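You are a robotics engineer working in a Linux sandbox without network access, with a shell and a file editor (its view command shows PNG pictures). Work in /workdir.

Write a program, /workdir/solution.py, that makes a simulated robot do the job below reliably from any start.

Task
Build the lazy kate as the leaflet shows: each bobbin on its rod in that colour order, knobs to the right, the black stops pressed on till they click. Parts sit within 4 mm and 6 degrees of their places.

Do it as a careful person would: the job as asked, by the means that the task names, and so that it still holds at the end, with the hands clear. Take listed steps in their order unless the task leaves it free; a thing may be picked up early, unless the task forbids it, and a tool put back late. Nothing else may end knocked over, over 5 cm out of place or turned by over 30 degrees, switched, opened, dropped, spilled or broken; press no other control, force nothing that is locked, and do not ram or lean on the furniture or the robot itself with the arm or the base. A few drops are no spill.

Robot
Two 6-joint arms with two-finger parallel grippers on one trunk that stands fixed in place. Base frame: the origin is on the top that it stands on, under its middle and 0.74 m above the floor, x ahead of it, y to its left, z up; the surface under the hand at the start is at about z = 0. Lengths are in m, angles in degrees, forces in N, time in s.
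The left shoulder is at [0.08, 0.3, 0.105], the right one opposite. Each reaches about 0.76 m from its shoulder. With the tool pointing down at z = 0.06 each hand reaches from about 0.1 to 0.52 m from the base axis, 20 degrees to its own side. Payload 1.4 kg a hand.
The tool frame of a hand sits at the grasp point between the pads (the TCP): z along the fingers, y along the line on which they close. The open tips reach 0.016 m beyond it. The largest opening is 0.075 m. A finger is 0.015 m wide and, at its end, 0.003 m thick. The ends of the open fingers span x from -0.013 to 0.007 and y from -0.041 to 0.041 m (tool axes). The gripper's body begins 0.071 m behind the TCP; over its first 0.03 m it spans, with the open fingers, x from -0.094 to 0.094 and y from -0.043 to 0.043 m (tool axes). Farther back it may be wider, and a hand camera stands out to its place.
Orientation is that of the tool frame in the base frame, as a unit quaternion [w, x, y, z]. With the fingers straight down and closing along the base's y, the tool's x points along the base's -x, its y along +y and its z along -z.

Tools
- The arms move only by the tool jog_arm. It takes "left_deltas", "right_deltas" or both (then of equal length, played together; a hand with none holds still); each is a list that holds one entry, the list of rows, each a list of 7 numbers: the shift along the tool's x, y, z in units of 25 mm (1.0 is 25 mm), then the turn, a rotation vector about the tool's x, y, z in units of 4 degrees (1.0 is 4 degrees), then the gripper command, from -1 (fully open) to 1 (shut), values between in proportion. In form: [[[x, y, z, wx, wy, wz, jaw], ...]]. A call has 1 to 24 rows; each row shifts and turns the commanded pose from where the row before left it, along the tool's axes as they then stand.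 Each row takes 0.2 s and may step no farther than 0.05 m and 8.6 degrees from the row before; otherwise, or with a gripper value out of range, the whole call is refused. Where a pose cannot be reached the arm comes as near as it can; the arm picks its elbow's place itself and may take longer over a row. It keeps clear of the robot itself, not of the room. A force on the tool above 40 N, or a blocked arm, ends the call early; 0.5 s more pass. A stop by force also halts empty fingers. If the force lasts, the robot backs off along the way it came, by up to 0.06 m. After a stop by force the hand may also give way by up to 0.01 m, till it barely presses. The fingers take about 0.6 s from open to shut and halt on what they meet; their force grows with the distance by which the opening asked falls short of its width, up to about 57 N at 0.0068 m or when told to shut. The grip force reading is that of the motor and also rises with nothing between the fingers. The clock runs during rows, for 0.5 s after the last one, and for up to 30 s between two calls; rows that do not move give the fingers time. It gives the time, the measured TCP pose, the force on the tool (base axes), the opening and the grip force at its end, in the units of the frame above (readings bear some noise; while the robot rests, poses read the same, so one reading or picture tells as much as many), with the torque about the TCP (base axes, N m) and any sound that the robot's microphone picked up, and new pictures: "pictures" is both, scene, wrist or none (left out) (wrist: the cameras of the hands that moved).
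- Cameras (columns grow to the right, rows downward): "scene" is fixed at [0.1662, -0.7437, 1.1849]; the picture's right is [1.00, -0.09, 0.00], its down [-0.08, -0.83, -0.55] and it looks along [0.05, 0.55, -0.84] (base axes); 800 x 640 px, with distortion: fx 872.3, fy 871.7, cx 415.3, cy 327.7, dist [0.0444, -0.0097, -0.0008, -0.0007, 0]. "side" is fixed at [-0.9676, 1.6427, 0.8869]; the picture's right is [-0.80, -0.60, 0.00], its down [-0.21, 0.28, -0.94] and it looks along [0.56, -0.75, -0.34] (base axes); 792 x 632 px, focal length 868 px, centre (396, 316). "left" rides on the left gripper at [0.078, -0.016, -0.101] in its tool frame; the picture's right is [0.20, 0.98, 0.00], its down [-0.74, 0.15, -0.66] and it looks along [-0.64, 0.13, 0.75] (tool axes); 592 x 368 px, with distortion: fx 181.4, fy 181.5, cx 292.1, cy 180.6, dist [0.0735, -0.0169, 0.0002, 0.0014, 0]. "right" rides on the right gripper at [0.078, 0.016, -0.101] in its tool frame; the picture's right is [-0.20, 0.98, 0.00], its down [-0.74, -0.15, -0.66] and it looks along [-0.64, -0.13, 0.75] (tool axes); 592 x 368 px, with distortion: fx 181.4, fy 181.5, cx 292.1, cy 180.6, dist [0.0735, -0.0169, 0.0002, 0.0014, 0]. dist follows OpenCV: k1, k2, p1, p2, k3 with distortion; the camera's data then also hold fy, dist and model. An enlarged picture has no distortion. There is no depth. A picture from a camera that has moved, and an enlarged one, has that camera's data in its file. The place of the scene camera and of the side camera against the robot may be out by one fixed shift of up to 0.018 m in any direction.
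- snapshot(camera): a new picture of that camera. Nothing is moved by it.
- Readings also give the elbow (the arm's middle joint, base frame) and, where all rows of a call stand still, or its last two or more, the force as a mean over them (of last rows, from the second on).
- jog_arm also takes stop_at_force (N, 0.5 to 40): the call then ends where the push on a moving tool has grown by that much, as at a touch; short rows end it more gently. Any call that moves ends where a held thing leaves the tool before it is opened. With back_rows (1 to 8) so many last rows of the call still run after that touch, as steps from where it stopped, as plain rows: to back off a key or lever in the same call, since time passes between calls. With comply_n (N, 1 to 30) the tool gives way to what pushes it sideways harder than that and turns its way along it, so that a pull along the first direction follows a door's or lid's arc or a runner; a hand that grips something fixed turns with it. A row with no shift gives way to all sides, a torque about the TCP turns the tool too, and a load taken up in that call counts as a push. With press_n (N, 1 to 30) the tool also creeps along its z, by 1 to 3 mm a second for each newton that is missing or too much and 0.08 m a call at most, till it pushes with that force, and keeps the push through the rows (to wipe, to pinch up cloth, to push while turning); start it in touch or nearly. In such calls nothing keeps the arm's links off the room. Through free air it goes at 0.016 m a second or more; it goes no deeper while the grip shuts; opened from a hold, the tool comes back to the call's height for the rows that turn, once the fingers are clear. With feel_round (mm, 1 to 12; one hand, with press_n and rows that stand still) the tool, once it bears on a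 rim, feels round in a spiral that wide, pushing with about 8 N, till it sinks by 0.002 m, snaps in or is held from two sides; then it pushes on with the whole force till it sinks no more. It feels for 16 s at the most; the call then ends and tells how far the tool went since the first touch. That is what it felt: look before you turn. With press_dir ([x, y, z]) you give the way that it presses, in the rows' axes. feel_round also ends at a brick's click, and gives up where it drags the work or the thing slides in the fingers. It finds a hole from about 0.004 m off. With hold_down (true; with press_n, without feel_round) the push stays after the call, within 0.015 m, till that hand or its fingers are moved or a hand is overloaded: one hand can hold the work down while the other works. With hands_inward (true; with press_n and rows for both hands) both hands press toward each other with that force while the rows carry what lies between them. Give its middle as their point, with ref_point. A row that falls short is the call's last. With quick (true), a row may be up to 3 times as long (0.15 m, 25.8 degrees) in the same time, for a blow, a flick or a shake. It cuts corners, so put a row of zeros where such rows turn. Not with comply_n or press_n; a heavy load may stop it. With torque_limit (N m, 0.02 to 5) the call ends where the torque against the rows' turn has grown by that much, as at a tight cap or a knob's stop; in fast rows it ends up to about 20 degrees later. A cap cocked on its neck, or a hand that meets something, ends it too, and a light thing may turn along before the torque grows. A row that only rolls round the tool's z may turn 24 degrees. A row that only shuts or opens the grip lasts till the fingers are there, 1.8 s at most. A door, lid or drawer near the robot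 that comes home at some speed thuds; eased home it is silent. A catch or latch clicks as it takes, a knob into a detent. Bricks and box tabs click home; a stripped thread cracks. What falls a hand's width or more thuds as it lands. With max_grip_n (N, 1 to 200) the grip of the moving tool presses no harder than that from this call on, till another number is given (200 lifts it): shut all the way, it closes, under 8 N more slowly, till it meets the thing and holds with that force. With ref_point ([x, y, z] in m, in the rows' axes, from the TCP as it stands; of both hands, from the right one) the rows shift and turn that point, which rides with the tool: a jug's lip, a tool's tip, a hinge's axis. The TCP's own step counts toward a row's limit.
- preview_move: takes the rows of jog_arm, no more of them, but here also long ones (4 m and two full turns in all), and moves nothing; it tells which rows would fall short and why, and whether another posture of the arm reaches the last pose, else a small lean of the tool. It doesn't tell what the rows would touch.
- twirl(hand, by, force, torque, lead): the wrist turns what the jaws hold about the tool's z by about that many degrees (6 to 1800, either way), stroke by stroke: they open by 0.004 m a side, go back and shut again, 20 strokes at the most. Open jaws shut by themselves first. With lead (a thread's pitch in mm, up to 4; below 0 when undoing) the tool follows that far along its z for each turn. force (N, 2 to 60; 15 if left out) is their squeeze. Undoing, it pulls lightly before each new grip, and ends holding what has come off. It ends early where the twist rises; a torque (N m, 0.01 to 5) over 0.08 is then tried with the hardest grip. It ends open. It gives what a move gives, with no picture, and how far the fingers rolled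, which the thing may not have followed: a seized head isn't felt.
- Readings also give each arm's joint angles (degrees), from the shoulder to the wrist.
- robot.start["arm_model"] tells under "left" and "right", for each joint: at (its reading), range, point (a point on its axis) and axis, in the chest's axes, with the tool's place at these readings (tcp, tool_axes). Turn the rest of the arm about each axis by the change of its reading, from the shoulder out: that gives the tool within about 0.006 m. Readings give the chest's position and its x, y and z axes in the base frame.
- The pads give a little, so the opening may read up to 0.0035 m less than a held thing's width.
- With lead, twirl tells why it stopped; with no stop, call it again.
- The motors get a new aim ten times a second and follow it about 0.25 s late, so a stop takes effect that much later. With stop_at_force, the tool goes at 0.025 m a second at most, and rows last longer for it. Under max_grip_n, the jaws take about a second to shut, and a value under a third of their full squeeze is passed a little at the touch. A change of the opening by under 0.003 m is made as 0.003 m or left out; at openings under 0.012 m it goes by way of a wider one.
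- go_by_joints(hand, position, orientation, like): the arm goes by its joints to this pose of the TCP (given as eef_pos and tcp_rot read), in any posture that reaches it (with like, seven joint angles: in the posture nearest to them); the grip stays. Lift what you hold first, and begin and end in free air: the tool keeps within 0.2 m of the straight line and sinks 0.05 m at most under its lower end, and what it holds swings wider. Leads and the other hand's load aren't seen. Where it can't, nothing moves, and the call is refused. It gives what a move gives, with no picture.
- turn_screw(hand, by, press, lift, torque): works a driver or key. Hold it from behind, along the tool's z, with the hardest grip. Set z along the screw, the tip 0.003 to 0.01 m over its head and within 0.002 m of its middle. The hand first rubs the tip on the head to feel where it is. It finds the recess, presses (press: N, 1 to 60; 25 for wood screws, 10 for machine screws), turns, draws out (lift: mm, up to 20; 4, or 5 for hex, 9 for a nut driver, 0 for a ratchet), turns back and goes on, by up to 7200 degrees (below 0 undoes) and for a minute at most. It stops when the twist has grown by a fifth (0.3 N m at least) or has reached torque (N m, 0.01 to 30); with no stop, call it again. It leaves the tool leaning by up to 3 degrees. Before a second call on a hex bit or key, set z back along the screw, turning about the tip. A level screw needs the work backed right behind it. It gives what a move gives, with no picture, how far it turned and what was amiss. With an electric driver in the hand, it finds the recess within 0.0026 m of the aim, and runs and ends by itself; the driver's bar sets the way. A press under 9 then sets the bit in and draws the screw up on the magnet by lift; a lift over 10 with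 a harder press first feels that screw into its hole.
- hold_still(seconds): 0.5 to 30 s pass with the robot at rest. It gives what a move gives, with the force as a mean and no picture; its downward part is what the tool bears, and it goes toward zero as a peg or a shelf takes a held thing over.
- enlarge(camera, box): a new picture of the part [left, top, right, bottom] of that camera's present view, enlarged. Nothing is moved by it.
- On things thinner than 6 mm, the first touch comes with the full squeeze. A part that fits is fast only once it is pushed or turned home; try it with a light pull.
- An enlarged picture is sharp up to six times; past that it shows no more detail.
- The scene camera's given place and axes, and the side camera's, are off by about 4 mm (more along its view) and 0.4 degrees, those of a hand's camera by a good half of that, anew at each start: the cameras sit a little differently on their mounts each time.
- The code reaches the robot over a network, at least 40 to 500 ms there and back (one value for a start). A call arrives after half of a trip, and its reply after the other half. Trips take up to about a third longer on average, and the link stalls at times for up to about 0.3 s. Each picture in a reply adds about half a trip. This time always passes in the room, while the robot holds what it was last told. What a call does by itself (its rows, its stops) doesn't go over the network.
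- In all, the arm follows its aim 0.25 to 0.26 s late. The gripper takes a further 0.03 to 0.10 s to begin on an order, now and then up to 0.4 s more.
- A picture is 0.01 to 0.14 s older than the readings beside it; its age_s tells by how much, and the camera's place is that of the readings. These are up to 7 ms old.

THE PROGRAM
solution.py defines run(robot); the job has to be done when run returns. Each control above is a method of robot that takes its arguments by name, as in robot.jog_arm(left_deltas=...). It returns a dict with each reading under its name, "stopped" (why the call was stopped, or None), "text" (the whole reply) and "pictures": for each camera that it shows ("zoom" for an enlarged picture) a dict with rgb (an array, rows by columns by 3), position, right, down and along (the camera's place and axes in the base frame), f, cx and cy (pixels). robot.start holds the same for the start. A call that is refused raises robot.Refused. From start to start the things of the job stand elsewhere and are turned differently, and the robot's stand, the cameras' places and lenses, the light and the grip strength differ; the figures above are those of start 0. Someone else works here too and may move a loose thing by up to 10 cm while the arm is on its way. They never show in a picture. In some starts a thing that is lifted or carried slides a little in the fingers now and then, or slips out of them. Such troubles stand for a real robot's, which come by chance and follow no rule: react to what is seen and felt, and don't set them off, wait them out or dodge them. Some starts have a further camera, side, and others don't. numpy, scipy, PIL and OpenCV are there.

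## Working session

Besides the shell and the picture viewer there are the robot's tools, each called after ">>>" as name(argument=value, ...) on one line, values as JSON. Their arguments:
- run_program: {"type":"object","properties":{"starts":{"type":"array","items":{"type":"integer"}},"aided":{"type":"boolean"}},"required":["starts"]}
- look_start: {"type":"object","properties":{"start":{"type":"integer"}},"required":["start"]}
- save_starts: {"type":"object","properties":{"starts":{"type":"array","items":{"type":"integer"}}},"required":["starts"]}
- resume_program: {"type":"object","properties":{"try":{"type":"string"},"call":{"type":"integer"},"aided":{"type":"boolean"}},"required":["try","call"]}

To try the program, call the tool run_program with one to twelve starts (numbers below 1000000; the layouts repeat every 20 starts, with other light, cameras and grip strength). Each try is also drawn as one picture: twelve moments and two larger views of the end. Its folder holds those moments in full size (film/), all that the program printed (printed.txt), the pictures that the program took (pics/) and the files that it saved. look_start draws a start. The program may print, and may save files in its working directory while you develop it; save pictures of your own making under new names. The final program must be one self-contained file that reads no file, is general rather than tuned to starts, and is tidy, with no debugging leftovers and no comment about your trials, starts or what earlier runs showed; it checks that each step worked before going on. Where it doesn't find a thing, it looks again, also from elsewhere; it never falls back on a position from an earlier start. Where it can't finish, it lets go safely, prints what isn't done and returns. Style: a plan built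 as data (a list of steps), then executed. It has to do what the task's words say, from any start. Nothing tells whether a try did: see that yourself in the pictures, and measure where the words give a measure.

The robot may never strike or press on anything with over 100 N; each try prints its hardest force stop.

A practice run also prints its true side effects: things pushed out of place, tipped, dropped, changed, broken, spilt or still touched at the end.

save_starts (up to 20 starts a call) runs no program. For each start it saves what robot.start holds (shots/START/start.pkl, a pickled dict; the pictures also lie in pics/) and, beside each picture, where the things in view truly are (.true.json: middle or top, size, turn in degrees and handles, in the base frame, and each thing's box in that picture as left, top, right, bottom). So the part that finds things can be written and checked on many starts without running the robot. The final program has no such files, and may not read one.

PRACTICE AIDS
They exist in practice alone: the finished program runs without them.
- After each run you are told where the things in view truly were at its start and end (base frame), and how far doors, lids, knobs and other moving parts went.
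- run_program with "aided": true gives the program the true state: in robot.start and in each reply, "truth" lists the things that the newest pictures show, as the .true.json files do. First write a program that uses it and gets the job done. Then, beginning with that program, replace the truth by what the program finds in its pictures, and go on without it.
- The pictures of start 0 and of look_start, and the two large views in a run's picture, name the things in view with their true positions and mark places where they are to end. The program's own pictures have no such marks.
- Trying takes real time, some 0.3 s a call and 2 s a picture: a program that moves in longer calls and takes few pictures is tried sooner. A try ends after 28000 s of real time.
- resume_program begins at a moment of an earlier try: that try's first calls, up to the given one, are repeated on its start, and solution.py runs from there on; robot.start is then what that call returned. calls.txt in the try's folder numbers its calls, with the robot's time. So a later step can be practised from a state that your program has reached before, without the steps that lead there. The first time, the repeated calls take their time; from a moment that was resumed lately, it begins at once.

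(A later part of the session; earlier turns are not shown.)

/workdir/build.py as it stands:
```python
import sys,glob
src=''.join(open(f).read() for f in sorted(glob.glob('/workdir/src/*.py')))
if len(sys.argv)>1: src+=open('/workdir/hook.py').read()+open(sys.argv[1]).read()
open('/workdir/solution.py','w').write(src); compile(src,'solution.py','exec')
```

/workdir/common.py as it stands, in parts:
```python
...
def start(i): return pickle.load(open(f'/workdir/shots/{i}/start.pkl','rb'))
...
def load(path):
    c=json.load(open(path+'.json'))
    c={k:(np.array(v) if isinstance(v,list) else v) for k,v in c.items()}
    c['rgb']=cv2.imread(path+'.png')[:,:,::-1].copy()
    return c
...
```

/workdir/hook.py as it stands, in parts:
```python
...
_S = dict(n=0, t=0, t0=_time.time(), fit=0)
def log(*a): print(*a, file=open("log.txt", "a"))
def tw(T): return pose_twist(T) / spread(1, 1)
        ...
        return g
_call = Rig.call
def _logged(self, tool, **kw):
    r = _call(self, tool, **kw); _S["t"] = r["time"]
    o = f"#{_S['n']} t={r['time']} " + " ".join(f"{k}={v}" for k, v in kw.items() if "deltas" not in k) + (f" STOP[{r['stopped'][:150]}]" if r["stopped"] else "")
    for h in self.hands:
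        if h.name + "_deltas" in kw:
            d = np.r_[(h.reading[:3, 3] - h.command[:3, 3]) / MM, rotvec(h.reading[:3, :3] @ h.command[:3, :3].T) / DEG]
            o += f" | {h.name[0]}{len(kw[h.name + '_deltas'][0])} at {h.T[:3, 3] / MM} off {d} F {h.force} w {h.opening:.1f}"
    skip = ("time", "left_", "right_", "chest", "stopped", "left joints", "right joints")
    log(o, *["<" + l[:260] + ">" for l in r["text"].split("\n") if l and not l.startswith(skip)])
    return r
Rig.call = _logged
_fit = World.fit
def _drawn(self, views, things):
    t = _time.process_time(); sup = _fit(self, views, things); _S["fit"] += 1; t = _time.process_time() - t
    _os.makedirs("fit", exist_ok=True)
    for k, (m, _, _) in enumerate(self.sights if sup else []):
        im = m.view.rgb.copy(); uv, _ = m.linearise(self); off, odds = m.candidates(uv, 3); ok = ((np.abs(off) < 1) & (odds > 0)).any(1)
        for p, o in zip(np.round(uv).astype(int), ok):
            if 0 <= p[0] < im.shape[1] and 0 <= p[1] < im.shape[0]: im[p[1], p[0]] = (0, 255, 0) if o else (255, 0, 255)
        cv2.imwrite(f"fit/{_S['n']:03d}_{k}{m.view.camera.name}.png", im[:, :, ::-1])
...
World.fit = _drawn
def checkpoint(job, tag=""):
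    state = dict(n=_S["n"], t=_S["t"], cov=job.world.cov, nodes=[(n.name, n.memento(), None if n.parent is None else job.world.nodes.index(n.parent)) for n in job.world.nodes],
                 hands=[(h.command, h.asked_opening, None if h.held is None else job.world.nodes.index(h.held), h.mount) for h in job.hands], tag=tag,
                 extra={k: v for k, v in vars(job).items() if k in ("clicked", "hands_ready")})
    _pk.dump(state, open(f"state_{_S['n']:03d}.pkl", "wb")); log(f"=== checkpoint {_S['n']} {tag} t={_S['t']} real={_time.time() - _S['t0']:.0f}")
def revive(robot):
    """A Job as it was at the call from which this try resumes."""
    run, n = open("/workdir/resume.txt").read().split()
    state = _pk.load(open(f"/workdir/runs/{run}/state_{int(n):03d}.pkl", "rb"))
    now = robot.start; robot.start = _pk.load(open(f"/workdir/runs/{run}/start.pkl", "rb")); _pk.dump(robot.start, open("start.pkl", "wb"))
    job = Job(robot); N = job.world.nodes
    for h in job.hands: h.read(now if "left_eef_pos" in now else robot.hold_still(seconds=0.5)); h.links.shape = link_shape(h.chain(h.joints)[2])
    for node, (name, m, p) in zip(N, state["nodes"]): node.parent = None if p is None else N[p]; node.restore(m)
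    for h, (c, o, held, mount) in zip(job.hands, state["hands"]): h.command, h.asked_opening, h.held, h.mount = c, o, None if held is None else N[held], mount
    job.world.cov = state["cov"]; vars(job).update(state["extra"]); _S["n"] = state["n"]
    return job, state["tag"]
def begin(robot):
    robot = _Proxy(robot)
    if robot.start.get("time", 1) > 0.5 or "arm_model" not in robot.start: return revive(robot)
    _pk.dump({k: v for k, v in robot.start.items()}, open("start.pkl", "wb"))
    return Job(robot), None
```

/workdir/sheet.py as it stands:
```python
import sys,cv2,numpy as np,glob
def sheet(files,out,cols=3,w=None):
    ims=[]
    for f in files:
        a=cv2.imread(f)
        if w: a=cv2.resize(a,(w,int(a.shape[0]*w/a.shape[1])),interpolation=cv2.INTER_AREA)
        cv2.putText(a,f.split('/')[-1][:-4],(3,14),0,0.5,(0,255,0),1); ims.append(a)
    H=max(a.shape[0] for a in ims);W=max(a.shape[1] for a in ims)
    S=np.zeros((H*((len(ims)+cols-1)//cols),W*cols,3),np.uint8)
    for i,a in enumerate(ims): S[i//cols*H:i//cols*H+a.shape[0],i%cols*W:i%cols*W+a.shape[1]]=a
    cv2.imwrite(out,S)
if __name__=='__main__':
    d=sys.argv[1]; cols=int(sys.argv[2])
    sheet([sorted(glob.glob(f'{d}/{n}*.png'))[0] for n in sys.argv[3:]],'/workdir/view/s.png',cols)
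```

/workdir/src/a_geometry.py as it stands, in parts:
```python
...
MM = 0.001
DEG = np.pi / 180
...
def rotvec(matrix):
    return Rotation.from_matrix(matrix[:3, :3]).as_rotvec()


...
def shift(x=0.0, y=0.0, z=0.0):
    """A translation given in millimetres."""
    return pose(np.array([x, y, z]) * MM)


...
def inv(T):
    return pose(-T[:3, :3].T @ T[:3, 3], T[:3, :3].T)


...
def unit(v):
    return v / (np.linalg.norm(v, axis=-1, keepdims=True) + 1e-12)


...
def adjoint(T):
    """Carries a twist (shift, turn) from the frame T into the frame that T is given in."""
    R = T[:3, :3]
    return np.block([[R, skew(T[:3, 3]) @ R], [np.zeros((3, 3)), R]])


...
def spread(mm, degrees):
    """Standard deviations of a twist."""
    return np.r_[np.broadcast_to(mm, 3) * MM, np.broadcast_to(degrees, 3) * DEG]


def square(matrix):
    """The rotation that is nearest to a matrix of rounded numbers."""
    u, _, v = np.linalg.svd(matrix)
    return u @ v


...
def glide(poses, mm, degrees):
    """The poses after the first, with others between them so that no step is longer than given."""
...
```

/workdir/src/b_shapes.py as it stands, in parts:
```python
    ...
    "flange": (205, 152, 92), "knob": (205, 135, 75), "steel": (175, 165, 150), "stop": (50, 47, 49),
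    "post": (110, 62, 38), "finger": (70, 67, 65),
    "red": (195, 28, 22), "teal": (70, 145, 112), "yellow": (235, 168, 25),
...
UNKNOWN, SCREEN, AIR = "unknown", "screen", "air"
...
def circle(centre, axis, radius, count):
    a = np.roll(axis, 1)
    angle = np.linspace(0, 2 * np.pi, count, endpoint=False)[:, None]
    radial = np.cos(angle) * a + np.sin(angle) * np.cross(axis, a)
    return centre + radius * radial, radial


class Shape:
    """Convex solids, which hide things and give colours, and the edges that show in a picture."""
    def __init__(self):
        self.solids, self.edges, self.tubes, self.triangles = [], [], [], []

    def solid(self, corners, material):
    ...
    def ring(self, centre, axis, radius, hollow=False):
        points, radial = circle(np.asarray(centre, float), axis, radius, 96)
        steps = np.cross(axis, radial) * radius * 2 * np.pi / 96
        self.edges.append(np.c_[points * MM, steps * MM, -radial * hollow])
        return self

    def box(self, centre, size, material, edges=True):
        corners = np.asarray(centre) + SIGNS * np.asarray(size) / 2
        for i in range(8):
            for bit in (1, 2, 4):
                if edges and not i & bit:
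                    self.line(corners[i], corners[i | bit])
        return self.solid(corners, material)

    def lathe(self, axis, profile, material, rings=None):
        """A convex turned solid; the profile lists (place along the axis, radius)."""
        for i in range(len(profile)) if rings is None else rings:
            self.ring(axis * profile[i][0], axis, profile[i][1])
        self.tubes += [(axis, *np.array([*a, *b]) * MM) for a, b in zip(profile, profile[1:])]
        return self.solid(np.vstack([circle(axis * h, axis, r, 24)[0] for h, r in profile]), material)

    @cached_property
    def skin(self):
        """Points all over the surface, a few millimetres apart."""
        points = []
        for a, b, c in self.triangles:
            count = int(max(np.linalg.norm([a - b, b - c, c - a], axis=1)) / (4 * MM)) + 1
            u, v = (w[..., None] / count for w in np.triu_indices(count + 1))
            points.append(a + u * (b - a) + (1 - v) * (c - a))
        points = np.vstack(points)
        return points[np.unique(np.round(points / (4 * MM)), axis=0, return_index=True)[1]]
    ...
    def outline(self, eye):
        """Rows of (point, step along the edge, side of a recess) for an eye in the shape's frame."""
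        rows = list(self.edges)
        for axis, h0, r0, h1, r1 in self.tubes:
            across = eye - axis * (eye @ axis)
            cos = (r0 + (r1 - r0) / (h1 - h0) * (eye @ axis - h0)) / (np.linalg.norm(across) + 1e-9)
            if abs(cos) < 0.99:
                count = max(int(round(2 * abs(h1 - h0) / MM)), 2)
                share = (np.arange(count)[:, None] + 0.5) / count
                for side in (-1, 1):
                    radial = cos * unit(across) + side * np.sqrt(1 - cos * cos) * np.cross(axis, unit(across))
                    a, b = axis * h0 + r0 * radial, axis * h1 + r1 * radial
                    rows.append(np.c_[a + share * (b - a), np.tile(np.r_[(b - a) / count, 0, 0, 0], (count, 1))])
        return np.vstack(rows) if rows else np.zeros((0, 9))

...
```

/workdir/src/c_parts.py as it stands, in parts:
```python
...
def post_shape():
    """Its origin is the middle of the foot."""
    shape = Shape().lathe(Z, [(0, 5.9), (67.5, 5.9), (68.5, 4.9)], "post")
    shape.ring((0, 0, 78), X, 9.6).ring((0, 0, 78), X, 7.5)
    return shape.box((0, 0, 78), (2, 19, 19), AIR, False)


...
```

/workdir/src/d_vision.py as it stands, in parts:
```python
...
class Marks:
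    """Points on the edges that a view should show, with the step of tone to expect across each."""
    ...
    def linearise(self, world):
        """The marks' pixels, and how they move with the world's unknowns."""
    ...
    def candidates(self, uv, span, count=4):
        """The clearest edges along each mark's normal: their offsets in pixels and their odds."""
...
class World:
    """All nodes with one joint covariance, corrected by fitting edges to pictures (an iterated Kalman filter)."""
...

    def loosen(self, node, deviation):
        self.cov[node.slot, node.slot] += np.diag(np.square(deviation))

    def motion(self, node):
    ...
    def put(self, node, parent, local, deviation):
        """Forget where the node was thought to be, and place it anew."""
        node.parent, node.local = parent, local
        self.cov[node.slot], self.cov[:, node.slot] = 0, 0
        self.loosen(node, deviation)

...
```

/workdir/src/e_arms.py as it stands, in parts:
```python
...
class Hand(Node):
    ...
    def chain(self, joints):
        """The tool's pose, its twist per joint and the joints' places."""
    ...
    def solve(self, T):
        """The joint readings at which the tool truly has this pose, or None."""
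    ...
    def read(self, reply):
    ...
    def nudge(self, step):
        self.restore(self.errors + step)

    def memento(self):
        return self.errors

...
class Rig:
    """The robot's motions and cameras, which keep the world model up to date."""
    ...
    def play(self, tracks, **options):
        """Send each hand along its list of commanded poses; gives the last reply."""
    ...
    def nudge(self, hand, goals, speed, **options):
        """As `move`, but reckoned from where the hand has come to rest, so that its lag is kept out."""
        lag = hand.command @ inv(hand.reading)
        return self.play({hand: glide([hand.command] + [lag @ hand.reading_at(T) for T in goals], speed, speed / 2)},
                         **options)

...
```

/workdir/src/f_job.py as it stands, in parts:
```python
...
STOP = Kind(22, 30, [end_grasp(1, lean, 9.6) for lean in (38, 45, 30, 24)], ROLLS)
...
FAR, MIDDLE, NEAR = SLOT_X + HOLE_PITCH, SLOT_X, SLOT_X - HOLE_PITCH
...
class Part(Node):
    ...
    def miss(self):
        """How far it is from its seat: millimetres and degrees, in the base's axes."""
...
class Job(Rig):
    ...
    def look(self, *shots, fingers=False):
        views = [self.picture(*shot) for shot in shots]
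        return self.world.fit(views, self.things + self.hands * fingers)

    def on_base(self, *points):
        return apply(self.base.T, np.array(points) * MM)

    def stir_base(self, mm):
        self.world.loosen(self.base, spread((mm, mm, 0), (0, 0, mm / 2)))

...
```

```bash
cd /workdir && python3 - <<'EOF'
s=open('hook.py').read()
old=s[s.index("_call = Rig.call"):s.index("_fit = World.fit")]
new='''_call = Rig.call
_REC = []
def _flush(self):
    if "pending" not in _S: return
    n, kw, r, rows = _S.pop("pending")
    o = f"#{n} t={r['time']} " + " ".join(f"{k}={v}" for k, v in kw.items() if "deltas" not in k) + (f" STOP[{r['stopped'][:150]}]" if r["stopped"] else "")
    for h, T, reading, joints, force, opening in rows:
        d = np.r_[(reading[:3, 3] - h.command[:3, 3]) / MM, rotvec(reading[:3, :3] @ h.command[:3, :3].T) / DEG]
        o += f" | {h.name[0]}{len(kw.get(h.name + '_deltas', [[]])[0])} at {T[:3, 3] / MM} off {d} F {force} w {opening:.1f}"
        _REC.append(dict(n=n, side=h.name, command=h.command, reading=reading, joints=joints, force=force, torque=r[h.name + "_torque"]))
    skip = ("time", "left_", "right_", "chest", "stopped", "left joints", "right joints")
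    print(o, *["<" + l[:230] + ">" for l in r["text"].split("\\n") if l and not l.startswith(skip)], file=open("log.txt", "a"))
def _logged(self, tool, **kw):
    _flush(self)
    r = _call(self, tool, **kw); _S["t"] = r["time"]
    _S["pending"] = (_S["n"], kw, r, [(h, h.T, h.reading, h.joints, h.force, h.opening) for h in self.hands if h.name + "_deltas" in kw or kw.get("hand") == h.name])
    return r
Rig.call = _logged
'''
s=s.replace(old,new)
s=s.replace('def log(*a): print(*a, file=open("log.txt", "a"))','def log(*a): _flush(None); print(*a, file=open("log.txt", "a"))')
s=s.replace('''def checkpoint(job, tag=""):
''','''def checkpoint(job, tag=""):
    _flush(None); _pk.dump(_REC, open("rec.pkl", "wb"))
''')
s=s.replace("nodes=[(n.name, n.memento(),","placing={k: p.placing for k, p in job.parts.items()}, nodes=[(n.name, n.memento(),")
s=s.replace('''    job.world.cov = state["cov"];''','''    for k, p in state.get("placing", {}).items(): job.parts[k].placing = p
    job.world.cov = state["cov"];''')
open('hook.py','w').write(s)
EOF
cat > x4.py <<'EOF'
def run(robot):
    j, tag = begin(robot); L, R = j.left, j.right; stop = L.held
    def qcmd(h):
        e = h.errors; h.errors = np.zeros(12); q = h.solve(h.command); q0 = h.solve(h.reading); h.errors = e; return q - q0
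    data = []
    def note(reply):
        for h in j.hands:
            T, J, _ = h.chain(h.joints)
            w = np.r_[T[:3, :3].T @ h.force, T[:3, :3].T @ np.array(reply[h.name + "_torque"])]
            data.append((qcmd(h), -J.T @ w)); log("   ", h.name, "dq", qcmd(h) / DEG, "tau", np.round(-J.T @ w, 2).tolist())
    j.nudge(L, [shift(y=-10) @ L.T], 2)
    CL, CR = L.command, R.command
    for d in (8, 16, 24):
        note(j.play({L: glide([L.command, shift(y=-d) @ CL], 3, 1) + [shift(y=-d) @ CL] * 2, R: glide([R.command, shift(y=d) @ CR], 3, 1) + [shift(y=d) @ CR] * 2}))
    note(j.play({L: glide([L.command, shift(y=-5) @ CL], 3, 1), R: glide([R.command, shift(y=2) @ CR], 3, 1)}))
    dq, tau = map(np.array, zip(*data)); K = (dq * tau).sum(0) / (dq * dq).sum(0); log("K", K)
    K = np.array([80, 80, 80, 10, 10, 10.]) if np.any(K < 2) else K
    log("K used", K)
    shots = lambda: [(L.camera, j.on_base((FAR - 50, 60, 10), (FAR + 50, 60, 70)), 3)]
    j.look(*shots())
    points = {L: stop.T[:3, 3], R: j.parts["far rod"].T[:3, 3]}
    rest = {h: h.command for h in j.hands}; q = {h: h.joints for h in j.hands}
    def loaded(h, force):
        T, J, _ = h.chain(q[h]); arm = points[h] - h.T[:3, 3]
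        w = np.r_[T[:3, :3].T @ force, T[:3, :3].T @ np.cross(arm, force)]
        return rest[h] @ inv(T) @ h.chain(q[h] + J.T @ w / K)[0]
    for f in (5, 10, 15, 20, 25, 30, 34):
        reply = j.play({h: glide([h.command, loaded(h, s * f * Y)], 4, 1.5) + [loaded(h, s * f * Y)] * 2 for h, s in ((L, -1), (R, 1))})
        log("force", f); note(reply)
        j.world.loosen(stop, spread(0.3, 1)); j.stir_base(0.5); j.look(*shots()); log("stop", stop.miss(), "hand", tw(L.T)[:3], aim_of(L), aim_of(R))
        if "click" in reply["text"] or reply["stopped"]: break
    j.play({h: glide([h.command, rest[h]], 4, 1.5) for h in j.hands})
    j.world.loosen(stop, spread(0.3, 1)); j.stir_base(0.5); j.look(*shots()); log("stop", stop.miss())
    checkpoint(j, "pushed")
def aim_of(h): return np.degrees(np.arcsin(h.T[:2, 2]))
EOF
echo "009_start13 310" > resume.txt; python3 build.py x4.py
```

```text
(no output)
```

>>> resume_program(try="009_start13", call=310)

```text
start 13: the program ran to its end; ended at 475 s after 19 calls; force stops 0; side effects: kate rod is still touched; kate stop is still touched; picture: runs/010_start13/film.png
truly, at the start (base frame, m): kate side board middle [0.317, 0.39, 0.039], turned -90.0 degrees; kate side board middle [0.317, 0.45, 0.039], turned -90.0 degrees; red plying bobbin middle [0.411, 0.22, 0.035], turned 0.0 degrees; bobbin rod middle [0.242, -0.258, 0.027], turned -178.0 degrees; yellow plying bobbin middle [0.231, 0.22, 0.035], turned 0.0 degrees; bobbin rod middle [0.317, -0.258, 0.027], turned -178.0 degrees; teal plying bobbin middle [0.321, 0.22, 0.035], turned 0.0 degrees; bobbin rod middle [0.392, -0.258, 0.027], turned -178.0 degrees; yarn guide post middle [0.407, 0.32, 0.054], turned -90.0 degrees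; rod stop middle [0.219, 0.32, 0.019], turned 0.0 degrees; rod stop middle [0.274, 0.32, 0.019], turned 0.0 degrees; rod stop middle [0.329, 0.32, 0.019], turned 0.0 degrees; cream napkin middle [0.327, -0.492, 0.022], its own corners [[0.408, -0.422, 0.001], [0.369, -0.543, 0.001], [0.342, -0.607, 0.001], [0.297, -0.437, 0.045]], 24% lying open; lazy kate base middle [0.315, 0.055, 0.018], turned -90.0 degrees; lazy kate kit board middle [0.317, 0.055, 0.014], turned -90.0 degrees; lazy kate leaflet middle [0.587, 0.052, 0.133], turned -93.0 degrees
truly, at the end (base frame, m): kate side board middle [0.314, -0.038, 0.047], turned -105.0 degrees; kate side board middle [0.341, 0.062, 0.047], turned -105.0 degrees; red plying bobbin middle [0.263, 0.031, 0.056], turned -6.0 degrees; bobbin rod middle [0.382, -0.046, 0.059], turned 155.0 degrees; yellow plying bobbin middle [0.328, 0.012, 0.057], turned -14.0 degrees; bobbin rod middle [0.326, 0.006, 0.059], turned 164.0 degrees; teal plying bobbin middle [0.391, -0.006, 0.056], turned -3.0 degrees; bobbin rod middle [0.254, -0.001, 0.058], turned 156.0 degrees; yarn guide post middle [0.407, 0.32, 0.054], turned -90.0 degrees; rod stop middle [0.219, 0.32, 0.019], turned 1.0 degrees; rod stop middle [0.274, 0.32, 0.019], turned 1.0 degrees; rod stop middle [0.375, 0.219, 0.065], turned -41.0 degrees; lazy kate base middle [0.316, 0.016, 0.018], turned -105.0 degrees; lazy kate kit board middle [0.317, 0.055, 0.014], turned -90.0 degrees; lazy kate leaflet middle [0.587, 0.052, 0.133], turned -93.0 degrees; cream napkin middle [0.327, -0.492, 0.022], its own corners [[0.408, -0.422, 0.001], [0.369, -0.543, 0.001], [0.342, -0.607, 0.001], [0.297, -0.437, 0.045]], 24% lying open
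```

```bash
cd /workdir && cut -c1-260 runs/010_start13/log.txt
```

```text
#311 t=443.4  | l5 at [402.6 131.9  69.3] off [-1.2  2.4 -1.4  0.2  0.  -0.4] F [-4.1  1.6 -2. ] w 20.2
#312 t=445.1  | l5 at [403.1 126.2  68.9] off [-0.4  5.  -1.9  1.1 -0.  -0.1] F [-3.8  3.8  0. ] w 20.2 | r5 at [395.7 -29.5  69.4] off [-1.9 -4.7  1.1 -0.9  0.1  0.3] F [-2.9 -6.7  1.7] w 20.0
    left dq [ 0.2  0.  -0.3 -0.3 -1.   0.5] tau [0.65, -0.15, -1.36, -1.16, -0.29, -0.13]
    right dq [ 0.1  0.4 -0.1 -1.1 -0.5  0.6] tau [1.35, 0.62, -1.1, -1.38, -0.39, -0.08]
#313 t=446.9  | l5 at [402.7 124.8  68.4] off [-0.7 11.9 -2.4  2.9 -0.3  0.1] F [-2.4  6.5  3.3] w 20.2 | r5 at [395.3 -28.7  68.8] off [ -2.4 -11.9   0.6  -2.4   0.   -0.1] F [-2.6 -8.   2.6] w 20.0
    left dq [ 0.3  0.3 -0.6 -0.7 -2.8  0.5] tau [1.73, 1.09, -0.38, -1.01, -0.63, -0.02]
    right dq [ 0.3  0.7 -0.5 -2.  -1.7  0.8] tau [1.77, 0.98, -0.99, -1.51, -0.58, 0.03]
#314 t=448.6  | l5 at [402.1 123.9  68.7] off [-1.3 19.2 -2.1  4.7 -0.3  0.4] F [-3.   9.1  4.9] w 20.2 | r5 at [395.  -27.8  68.8] off [ -2.8 -18.9   0.6  -4.3  -0.2  -0.2] F [ -2.9 -10.1   5.9] w 20.0
    left dq [ 0.6  0.5 -0.7 -1.6 -4.4  0.7] tau [2.51, 1.62, -0.41, -1.39, -1.0, -0.04]
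    right dq [ 0.3  0.8 -0.3 -3.4 -3.2  1.2] tau [2.31, 2.34, -0.43, -1.78, -0.79, 0.09]
#315 t=450.9  | l8 at [404.  127.4  68.4] off [ 0.4  3.3 -2.4  0.8 -0.3  0.2] F [ 3.5 -1.2  1.9] w 20.2 | r8 at [397.  -32.3  69.5] off [-0.6 -1.7  1.2 -0.6  0.  -0.3] F [2.4 3.4 5.2] w 20.0
    left dq [ 0.1  0.1 -0.6  0.5 -0.9 -0. ] tau [0.16, 0.75, 1.48, 0.85, 0.02, 0.12]
    right dq [-0.1  0.1  0.3 -0.7 -0.5 -0.2] tau [-0.45, 2.05, 2.37, 0.97, 0.15, 0.07]
K [287.  150.4  47.1  37.9  13.6  -0.4]
K used [80. 80. 80. 10. 10. 10.]
#316 fit 0.6s surprise 1.5 bas:199/205 rigboa:36/39 lefboa:86/108 teabob:53/59 yelbob:51/81 farsto:68/86
#317 t=454.6  | l10 at [401.  122.8  69.5] off [-4.9 23.7 -7.2  6.2  1.   1.2] F [-1.   7.7 -0.9] w 20.2 | r10 at [395.2 -29.   70.3] off [ -4.9 -27.1  -8.2  -6.7   1.3  -2. ] F [ 3.4 -5.2  1.3] w 20.0
force 5
    left dq [ 0.7  0.  -0.8 -2.5 -5.4  0.1] tau [2.41, -0.41, -1.25, -0.87, -1.16, -0.02]
    right dq [ 0.6  0.  -0.2 -5.1 -4.6  0.3] tau [2.75, 0.38, 0.08, -0.23, -1.08, 0.08]
#318 fit 0.5s surprise 8.3 bas:199/206 rigboa:30/34 lefboa:90/104 teabob:49/62 yelbob:37/76 farsto:66/86
stop [-0.2  2.3 -0.7  0.4  0.   0.3] hand [402.3 123.   68.7] [ -0.8 -23.1] [ 1.  24.4]
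#319 t=458.2  | l10 at [400.2 119.2  71.1] off [ -8.   44.4 -12.8  12.2   1.7   2.7] F [-2.6 17.4 -2.5] w 20.2 | r10 at [394.2 -26.3  72.6] off [ -6.4 -52.7 -18.6 -13.5   2.4  -4.9] F [ -2.8 -19.4  -3.5] w 20.0 <heard: snap>
force 10
    left dq [  1.   -0.1  -0.5  -5.7 -10.7  -0. ] tau [5.36, -1.13, -3.12, -2.15, -2.44, -0.1]
    right dq [  1.   -0.3   0.2 -10.4  -9.7   0.1] tau [5.66, -1.72, -4.71, -3.56, -2.28, -0.11]
#320 fit 0.5s surprise 8.5 bas:201/205 rigboa:14/30 lefboa:68/106 teabob:15/63 yelbob:32/70 farsto:62/86
stop [-0.7  0.3  0.5  0.6  0.   0.1] hand [401.5 119.4  70. ] [ -0.7 -22.6] [ 1.3 23.6]
#321 t=461.8  | l10 at [399.6 116.5  71.1] off [ -9.5  65.9 -21.2  17.9   2.2   4.4] F [ 1.1 24.9 -0.4] w 20.2 | r10 at [392.8 -23.9  74.3] off [ -6.1 -78.  -32.4 -19.9   3.   -8.4] F [  0.5 -25.8  -3.8] w 20.0
force 15
    left dq [  1.7  -0.1  -0.8  -8.6 -15.7   0.2] tau [8.46, -0.38, -2.5, -2.07, -3.83, 0.02]
    right dq [  1.5  -0.1  -0.6 -14.6 -14.8  -0.2] tau [8.81, -1.93, -5.3, -4.05, -3.56, -0.05]
#322 fit 0.6s surprise 8.7 bas:201/206 rigboa:9/25 lefboa:43/107 teabob:7/61 yelbob:27/68 farsto:60/72
stop [-1.  -0.5  0.7  0.3 -0.  -0.5] hand [400.8 116.5  70.2] [ -0.4 -22.3] [ 2.  23.2]
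#323 t=463.7  | l11 at [400.3 116.5  70.7] off [ -8.3  89.3 -31.9  23.9   2.7   7.1] F [ 6.3 21.1  3.4] w 20.2 | r11 at [392.8 -23.9  74.2] off [  -1.9 -104.5  -50.3  -26.     4.5  -12.4] F [ -0.7 -23.1  -3.2] w 20.0 <right hand out of reach, approached as far
force 20
    left dq [  2.7  -0.   -1.3 -11.2 -21.   -0.1] tau [8.15, 0.93, -0.02, -0.77, -3.82, 0.11]
    right dq [  2.8  -0.2  -1.2 -19.2 -19.   -0.3] tau [7.54, -1.77, -5.03, -3.94, -3.2, -0.06]
#324 fit 0.7s surprise 3.4 bas:195/203 rigboa:15/29 lefboa:55/110 teabob:11/63 yelbob:29/72 farsto:58/71
stop [-1.  -0.6  0.7  0.3 -0.  -0.5] hand [400.6 116.3  70.3] [  0.1 -21.9] [ 2.  23.2]
#325 t=465.7  STOP[stopped in row 2 (left hand): the arm was blocked (arm near the other arm); the commanded pose is now the measured one] | l10 at [402.9 122.8  69.4] off [ -6.2  95.9 -33.3  26.    2.    7.9] F [-0.7  2.3 -2.1] w 20.2 | r10 at [392.6 -31.   7
force 25
    left dq [  2.7   0.   -1.4 -11.2 -23.3  -0.3] tau [0.71, -0.75, -0.94, -0.35, -0.4, -0.06]
    right dq [  2.8  -0.4  -1.1 -20.5 -20.8  -0.4] tau [0.66, 0.18, 0.73, 0.58, -0.25, 0.12]
#326 fit 0.6s surprise 5.3 bas:13/212 rigboa:6/36 lefboa:24/103 teabob:13/61 yelbob:10/63 farsto:70/87
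stop [ 0.2  6.3 -1.7  1.5 -0.  -0.2] hand [402.1 123.   68.3] [  0.8 -20. ] [ 2.2 21.1]
#327 t=472.2  | l24 at [387.6 210.2  76.7] off [-19.7  91.6   7.2  23.5   2.5   7. ] F [ 2.5 -1.1  0.7] w 20.2 | r24 at [375.6 -97.8  73.9] off [-18.2 -96.3  -9.7 -21.7   4.2 -11.8] F [-2.7  2.5 -2. ] w 20.0 <heard: pop> <stops so far: 1>
#328 t=474.5  | l8 at [386.2 219.   77.1] off [-21.1  92.7  10.3  23.8   2.8   6.7] F [0.  0.5 0.8] w 20.2 | r8 at [ 366.6 -125.1   73.2] off [-26.9 -96.3   3.1 -20.7   4.8 -11.5] F [1.1 5.3 1.9] w 20.0 <stops so far: 1>
#329 fit 0.4s surprise 0.6 bas:2/131
stop [-19.6 106.2   3.9  21.4   1.7   9.1]
=== checkpoint 329 pushed t=474.5 real=683
```

```bash
cd /workdir && python3 sheet.py runs/009_start13/fit 2 416_1 425_0 309_0 279_0 279_1 252_0
```

```text
(no output)
```

View /workdir/view/s.png

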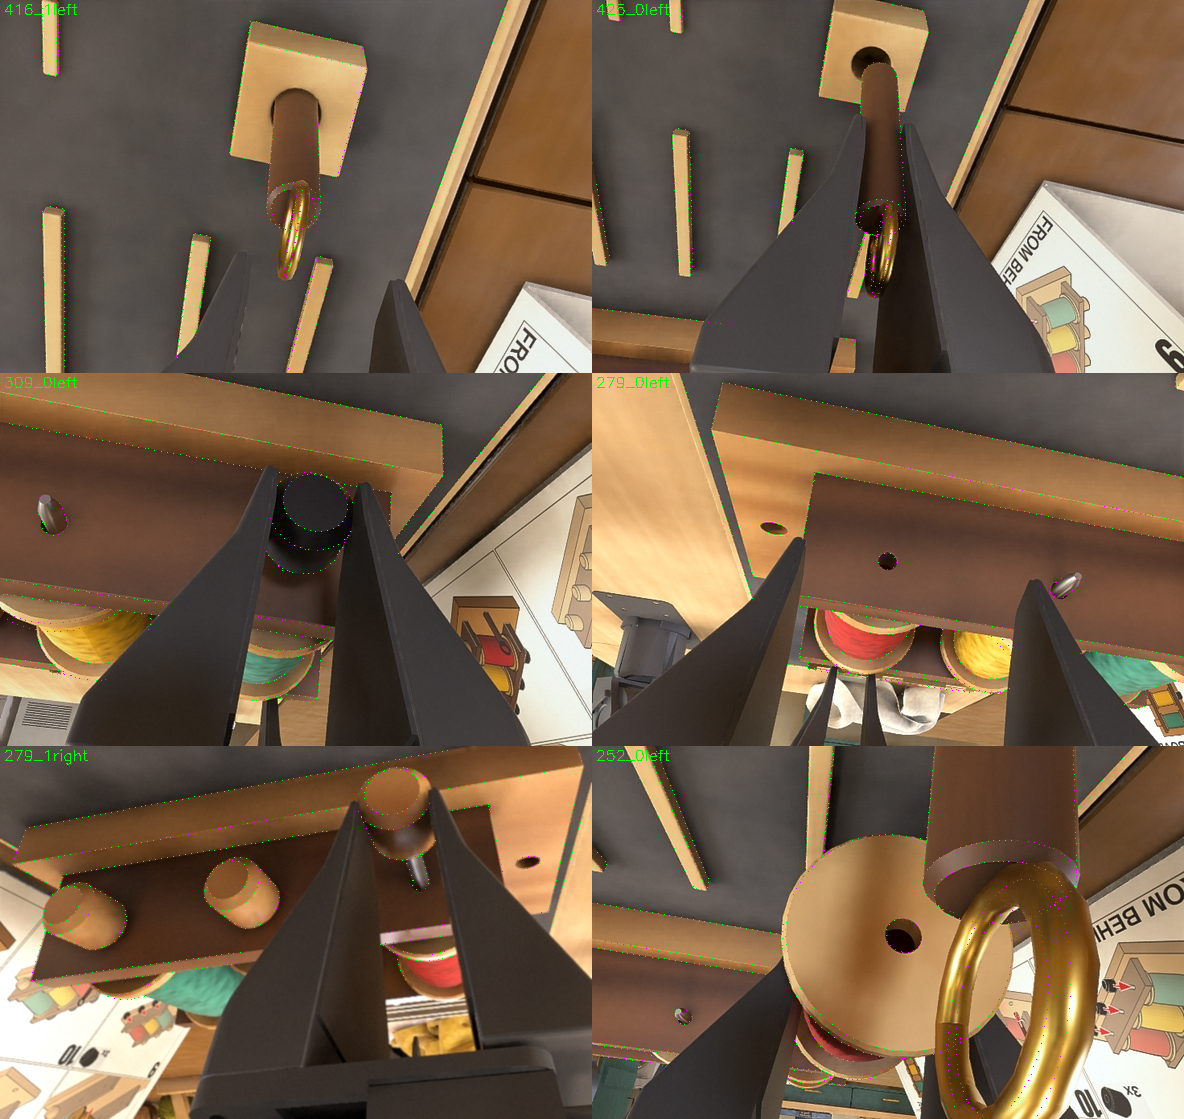

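```bash
cd /workdir && cp -r src src_v1 && python3 - <<'EOF'
import re
def sub(path, old, new):
    s=open(path).read(); assert s.count(old)==1,(path,old,s.count(old)); open(path,'w').write(s.replace(old,new))
# torus
sub('src/b_shapes.py','self.solids, self.edges, self.tubes, self.triangles = [], [], [], []','self.solids, self.edges, self.tubes, self.hoops, self.triangles = [], [], [], [], []')
sub('src/b_shapes.py','''    @cached_property
''','''    def hoop(self, centre, axis, radius, wire, material):
        points, radial = circle(np.asarray(centre, float), axis, radius, 32)
        self.hoops.append((points * MM, np.cross(axis, radial) * radius * np.pi / 16 * MM, wire * MM))
        sections = [[p + wire * side for side in (r, -r, axis, -axis)] for p, r in zip(points[::4], radial[::4])]
        for a, b in zip(sections, sections[1:] + sections[:1]):
            self.solid(a + b, material)
        return self

    @cached_property
''')
sub('src/b_shapes.py','''        return np.vstack(rows) if rows''','''        for points, steps, wire in self.hoops:
            rows += [np.c_[points + side * unit(np.cross(steps, eye - points)), steps, 0 * steps] for side in (-wire, wire)]
        return np.vstack(rows) if rows''')
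sub('src/b_shapes.py','''"post": (110, 62, 38),''','''"post": (110, 62, 38), "brass": (200, 145, 55),''')
sub('src/c_parts.py','''    shape = Shape().lathe(Z, [(0, 5.9), (67.5, 5.9), (68.5, 4.9)], "post")
    shape.ring((0, 0, 78), X, 9.6).ring((0, 0, 78), X, 7.5)
    return shape.box((0, 0, 78), (2, 19, 19), AIR, False)''','''    shape = Shape().lathe(Z, [(0, 4.9), (1, 5.9), (67.5, 5.9), (68.5, 4.9)], "post", (0, 2, 3))
    return shape.hoop((0, 0, 77.5), X, 8.8, 1.3, "brass")''')
sub('src/d_vision.py','''    def loosen(self, node, deviation):
        self.cov[node.slot, node.slot] += np.diag(np.square(deviation))
''','''    def loosen(self, node, deviation, frame=None):
        """Grow less sure of the node; the deviations are along its own axes or those of another frame."""
        root = np.diag(deviation) if frame is None else adjoint(inv(node.T) @ frame) * deviation
        self.cov[node.slot, node.slot] += root @ root.T
''')
sub('src/d_vision.py','''        self.cov[node.slot], self.cov[:, node.slot] = 0, 0
''','''        self.cov[node.slot], self.cov[:, node.slot] = 0, 0
''')
EOF
cat > dev2.py <<'EOF'
"""offline helper: load a checkpoint state + the pictures of a run"""
import sys,pickle,json,glob,os,numpy as np,cv2
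src=''.join(open(f).read() for f in sorted(glob.glob('/workdir/src/*.py')))
exec(src)
np.set_printoptions(precision=2,suppress=True,linewidth=200)
def load_picture(path):
    p=json.load(open(path[:-4]+'.json')); p['rgb']=cv2.imread(path)[:,:,::-1].copy(); return p
def overlay(world,view,things,path=None):
    m=Marks(world,view,things,4,2); im=view.rgb.copy()
    uv,_=m.linearise(world); off,odds=m.candidates(uv,3); ok=((np.abs(off)<1)&(odds>0)).any(1)
    for p,o in zip(np.round(uv).astype(int),ok):
        if 0<=p[0]<im.shape[1] and 0<=p[1]<im.shape[0]: im[p[1],p[0]]=(0,255,0) if o else (255,0,255)
    if path: cv2.imwrite(path,im[:,:,::-1])
    return im
EOF
ls runs/009_start13/pics | sed -n '1,6p;200,210p'; cat runs/009_start13/pics/$(ls runs/009_start13/pics | grep json | tail -1); python3 - <<'EOF'
import pickle,numpy as np
s=pickle.load(open('/workdir/runs/009_start13/start.pkl','rb'))
print(s['arm_model']['left']['range'],s['arm_model']['right']['range'])
EOF
```

```text
171_zoom.json
171_zoom.png
173_right.json
173_right.png
174_zoom.json
174_zoom.png
488_zoom.png
494_zoom.json
494_zoom.png
495_zoom.json
495_zoom.png
501_zoom.json
501_zoom.png
502_zoom.json
502_zoom.png
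{"position": [0.177, -0.1883, 0.1589], "right": [-0.9188, 0.3737, 0.1271], "down": [0.2604, 0.3316, 0.9068], "along": [0.2967, 0.8663, -0.4019], "f": 558.5, "cx": 196.7, "cy": 168.2, "age_s": 0.024}[[-148.0, 173.0], [-88.0, 118.0], [0.0, 0.0], [2.0, 175.0], [-88.0, 88.0], [2.0, 178.0], [-118.0, 118.0]] [[-148.0, 173.0], [-88.0, 118.0], [0.0, 0.0], [2.0, 175.0], [-88.0, 88.0], [2.0, 178.0], [-118.0, 118.0]]
```

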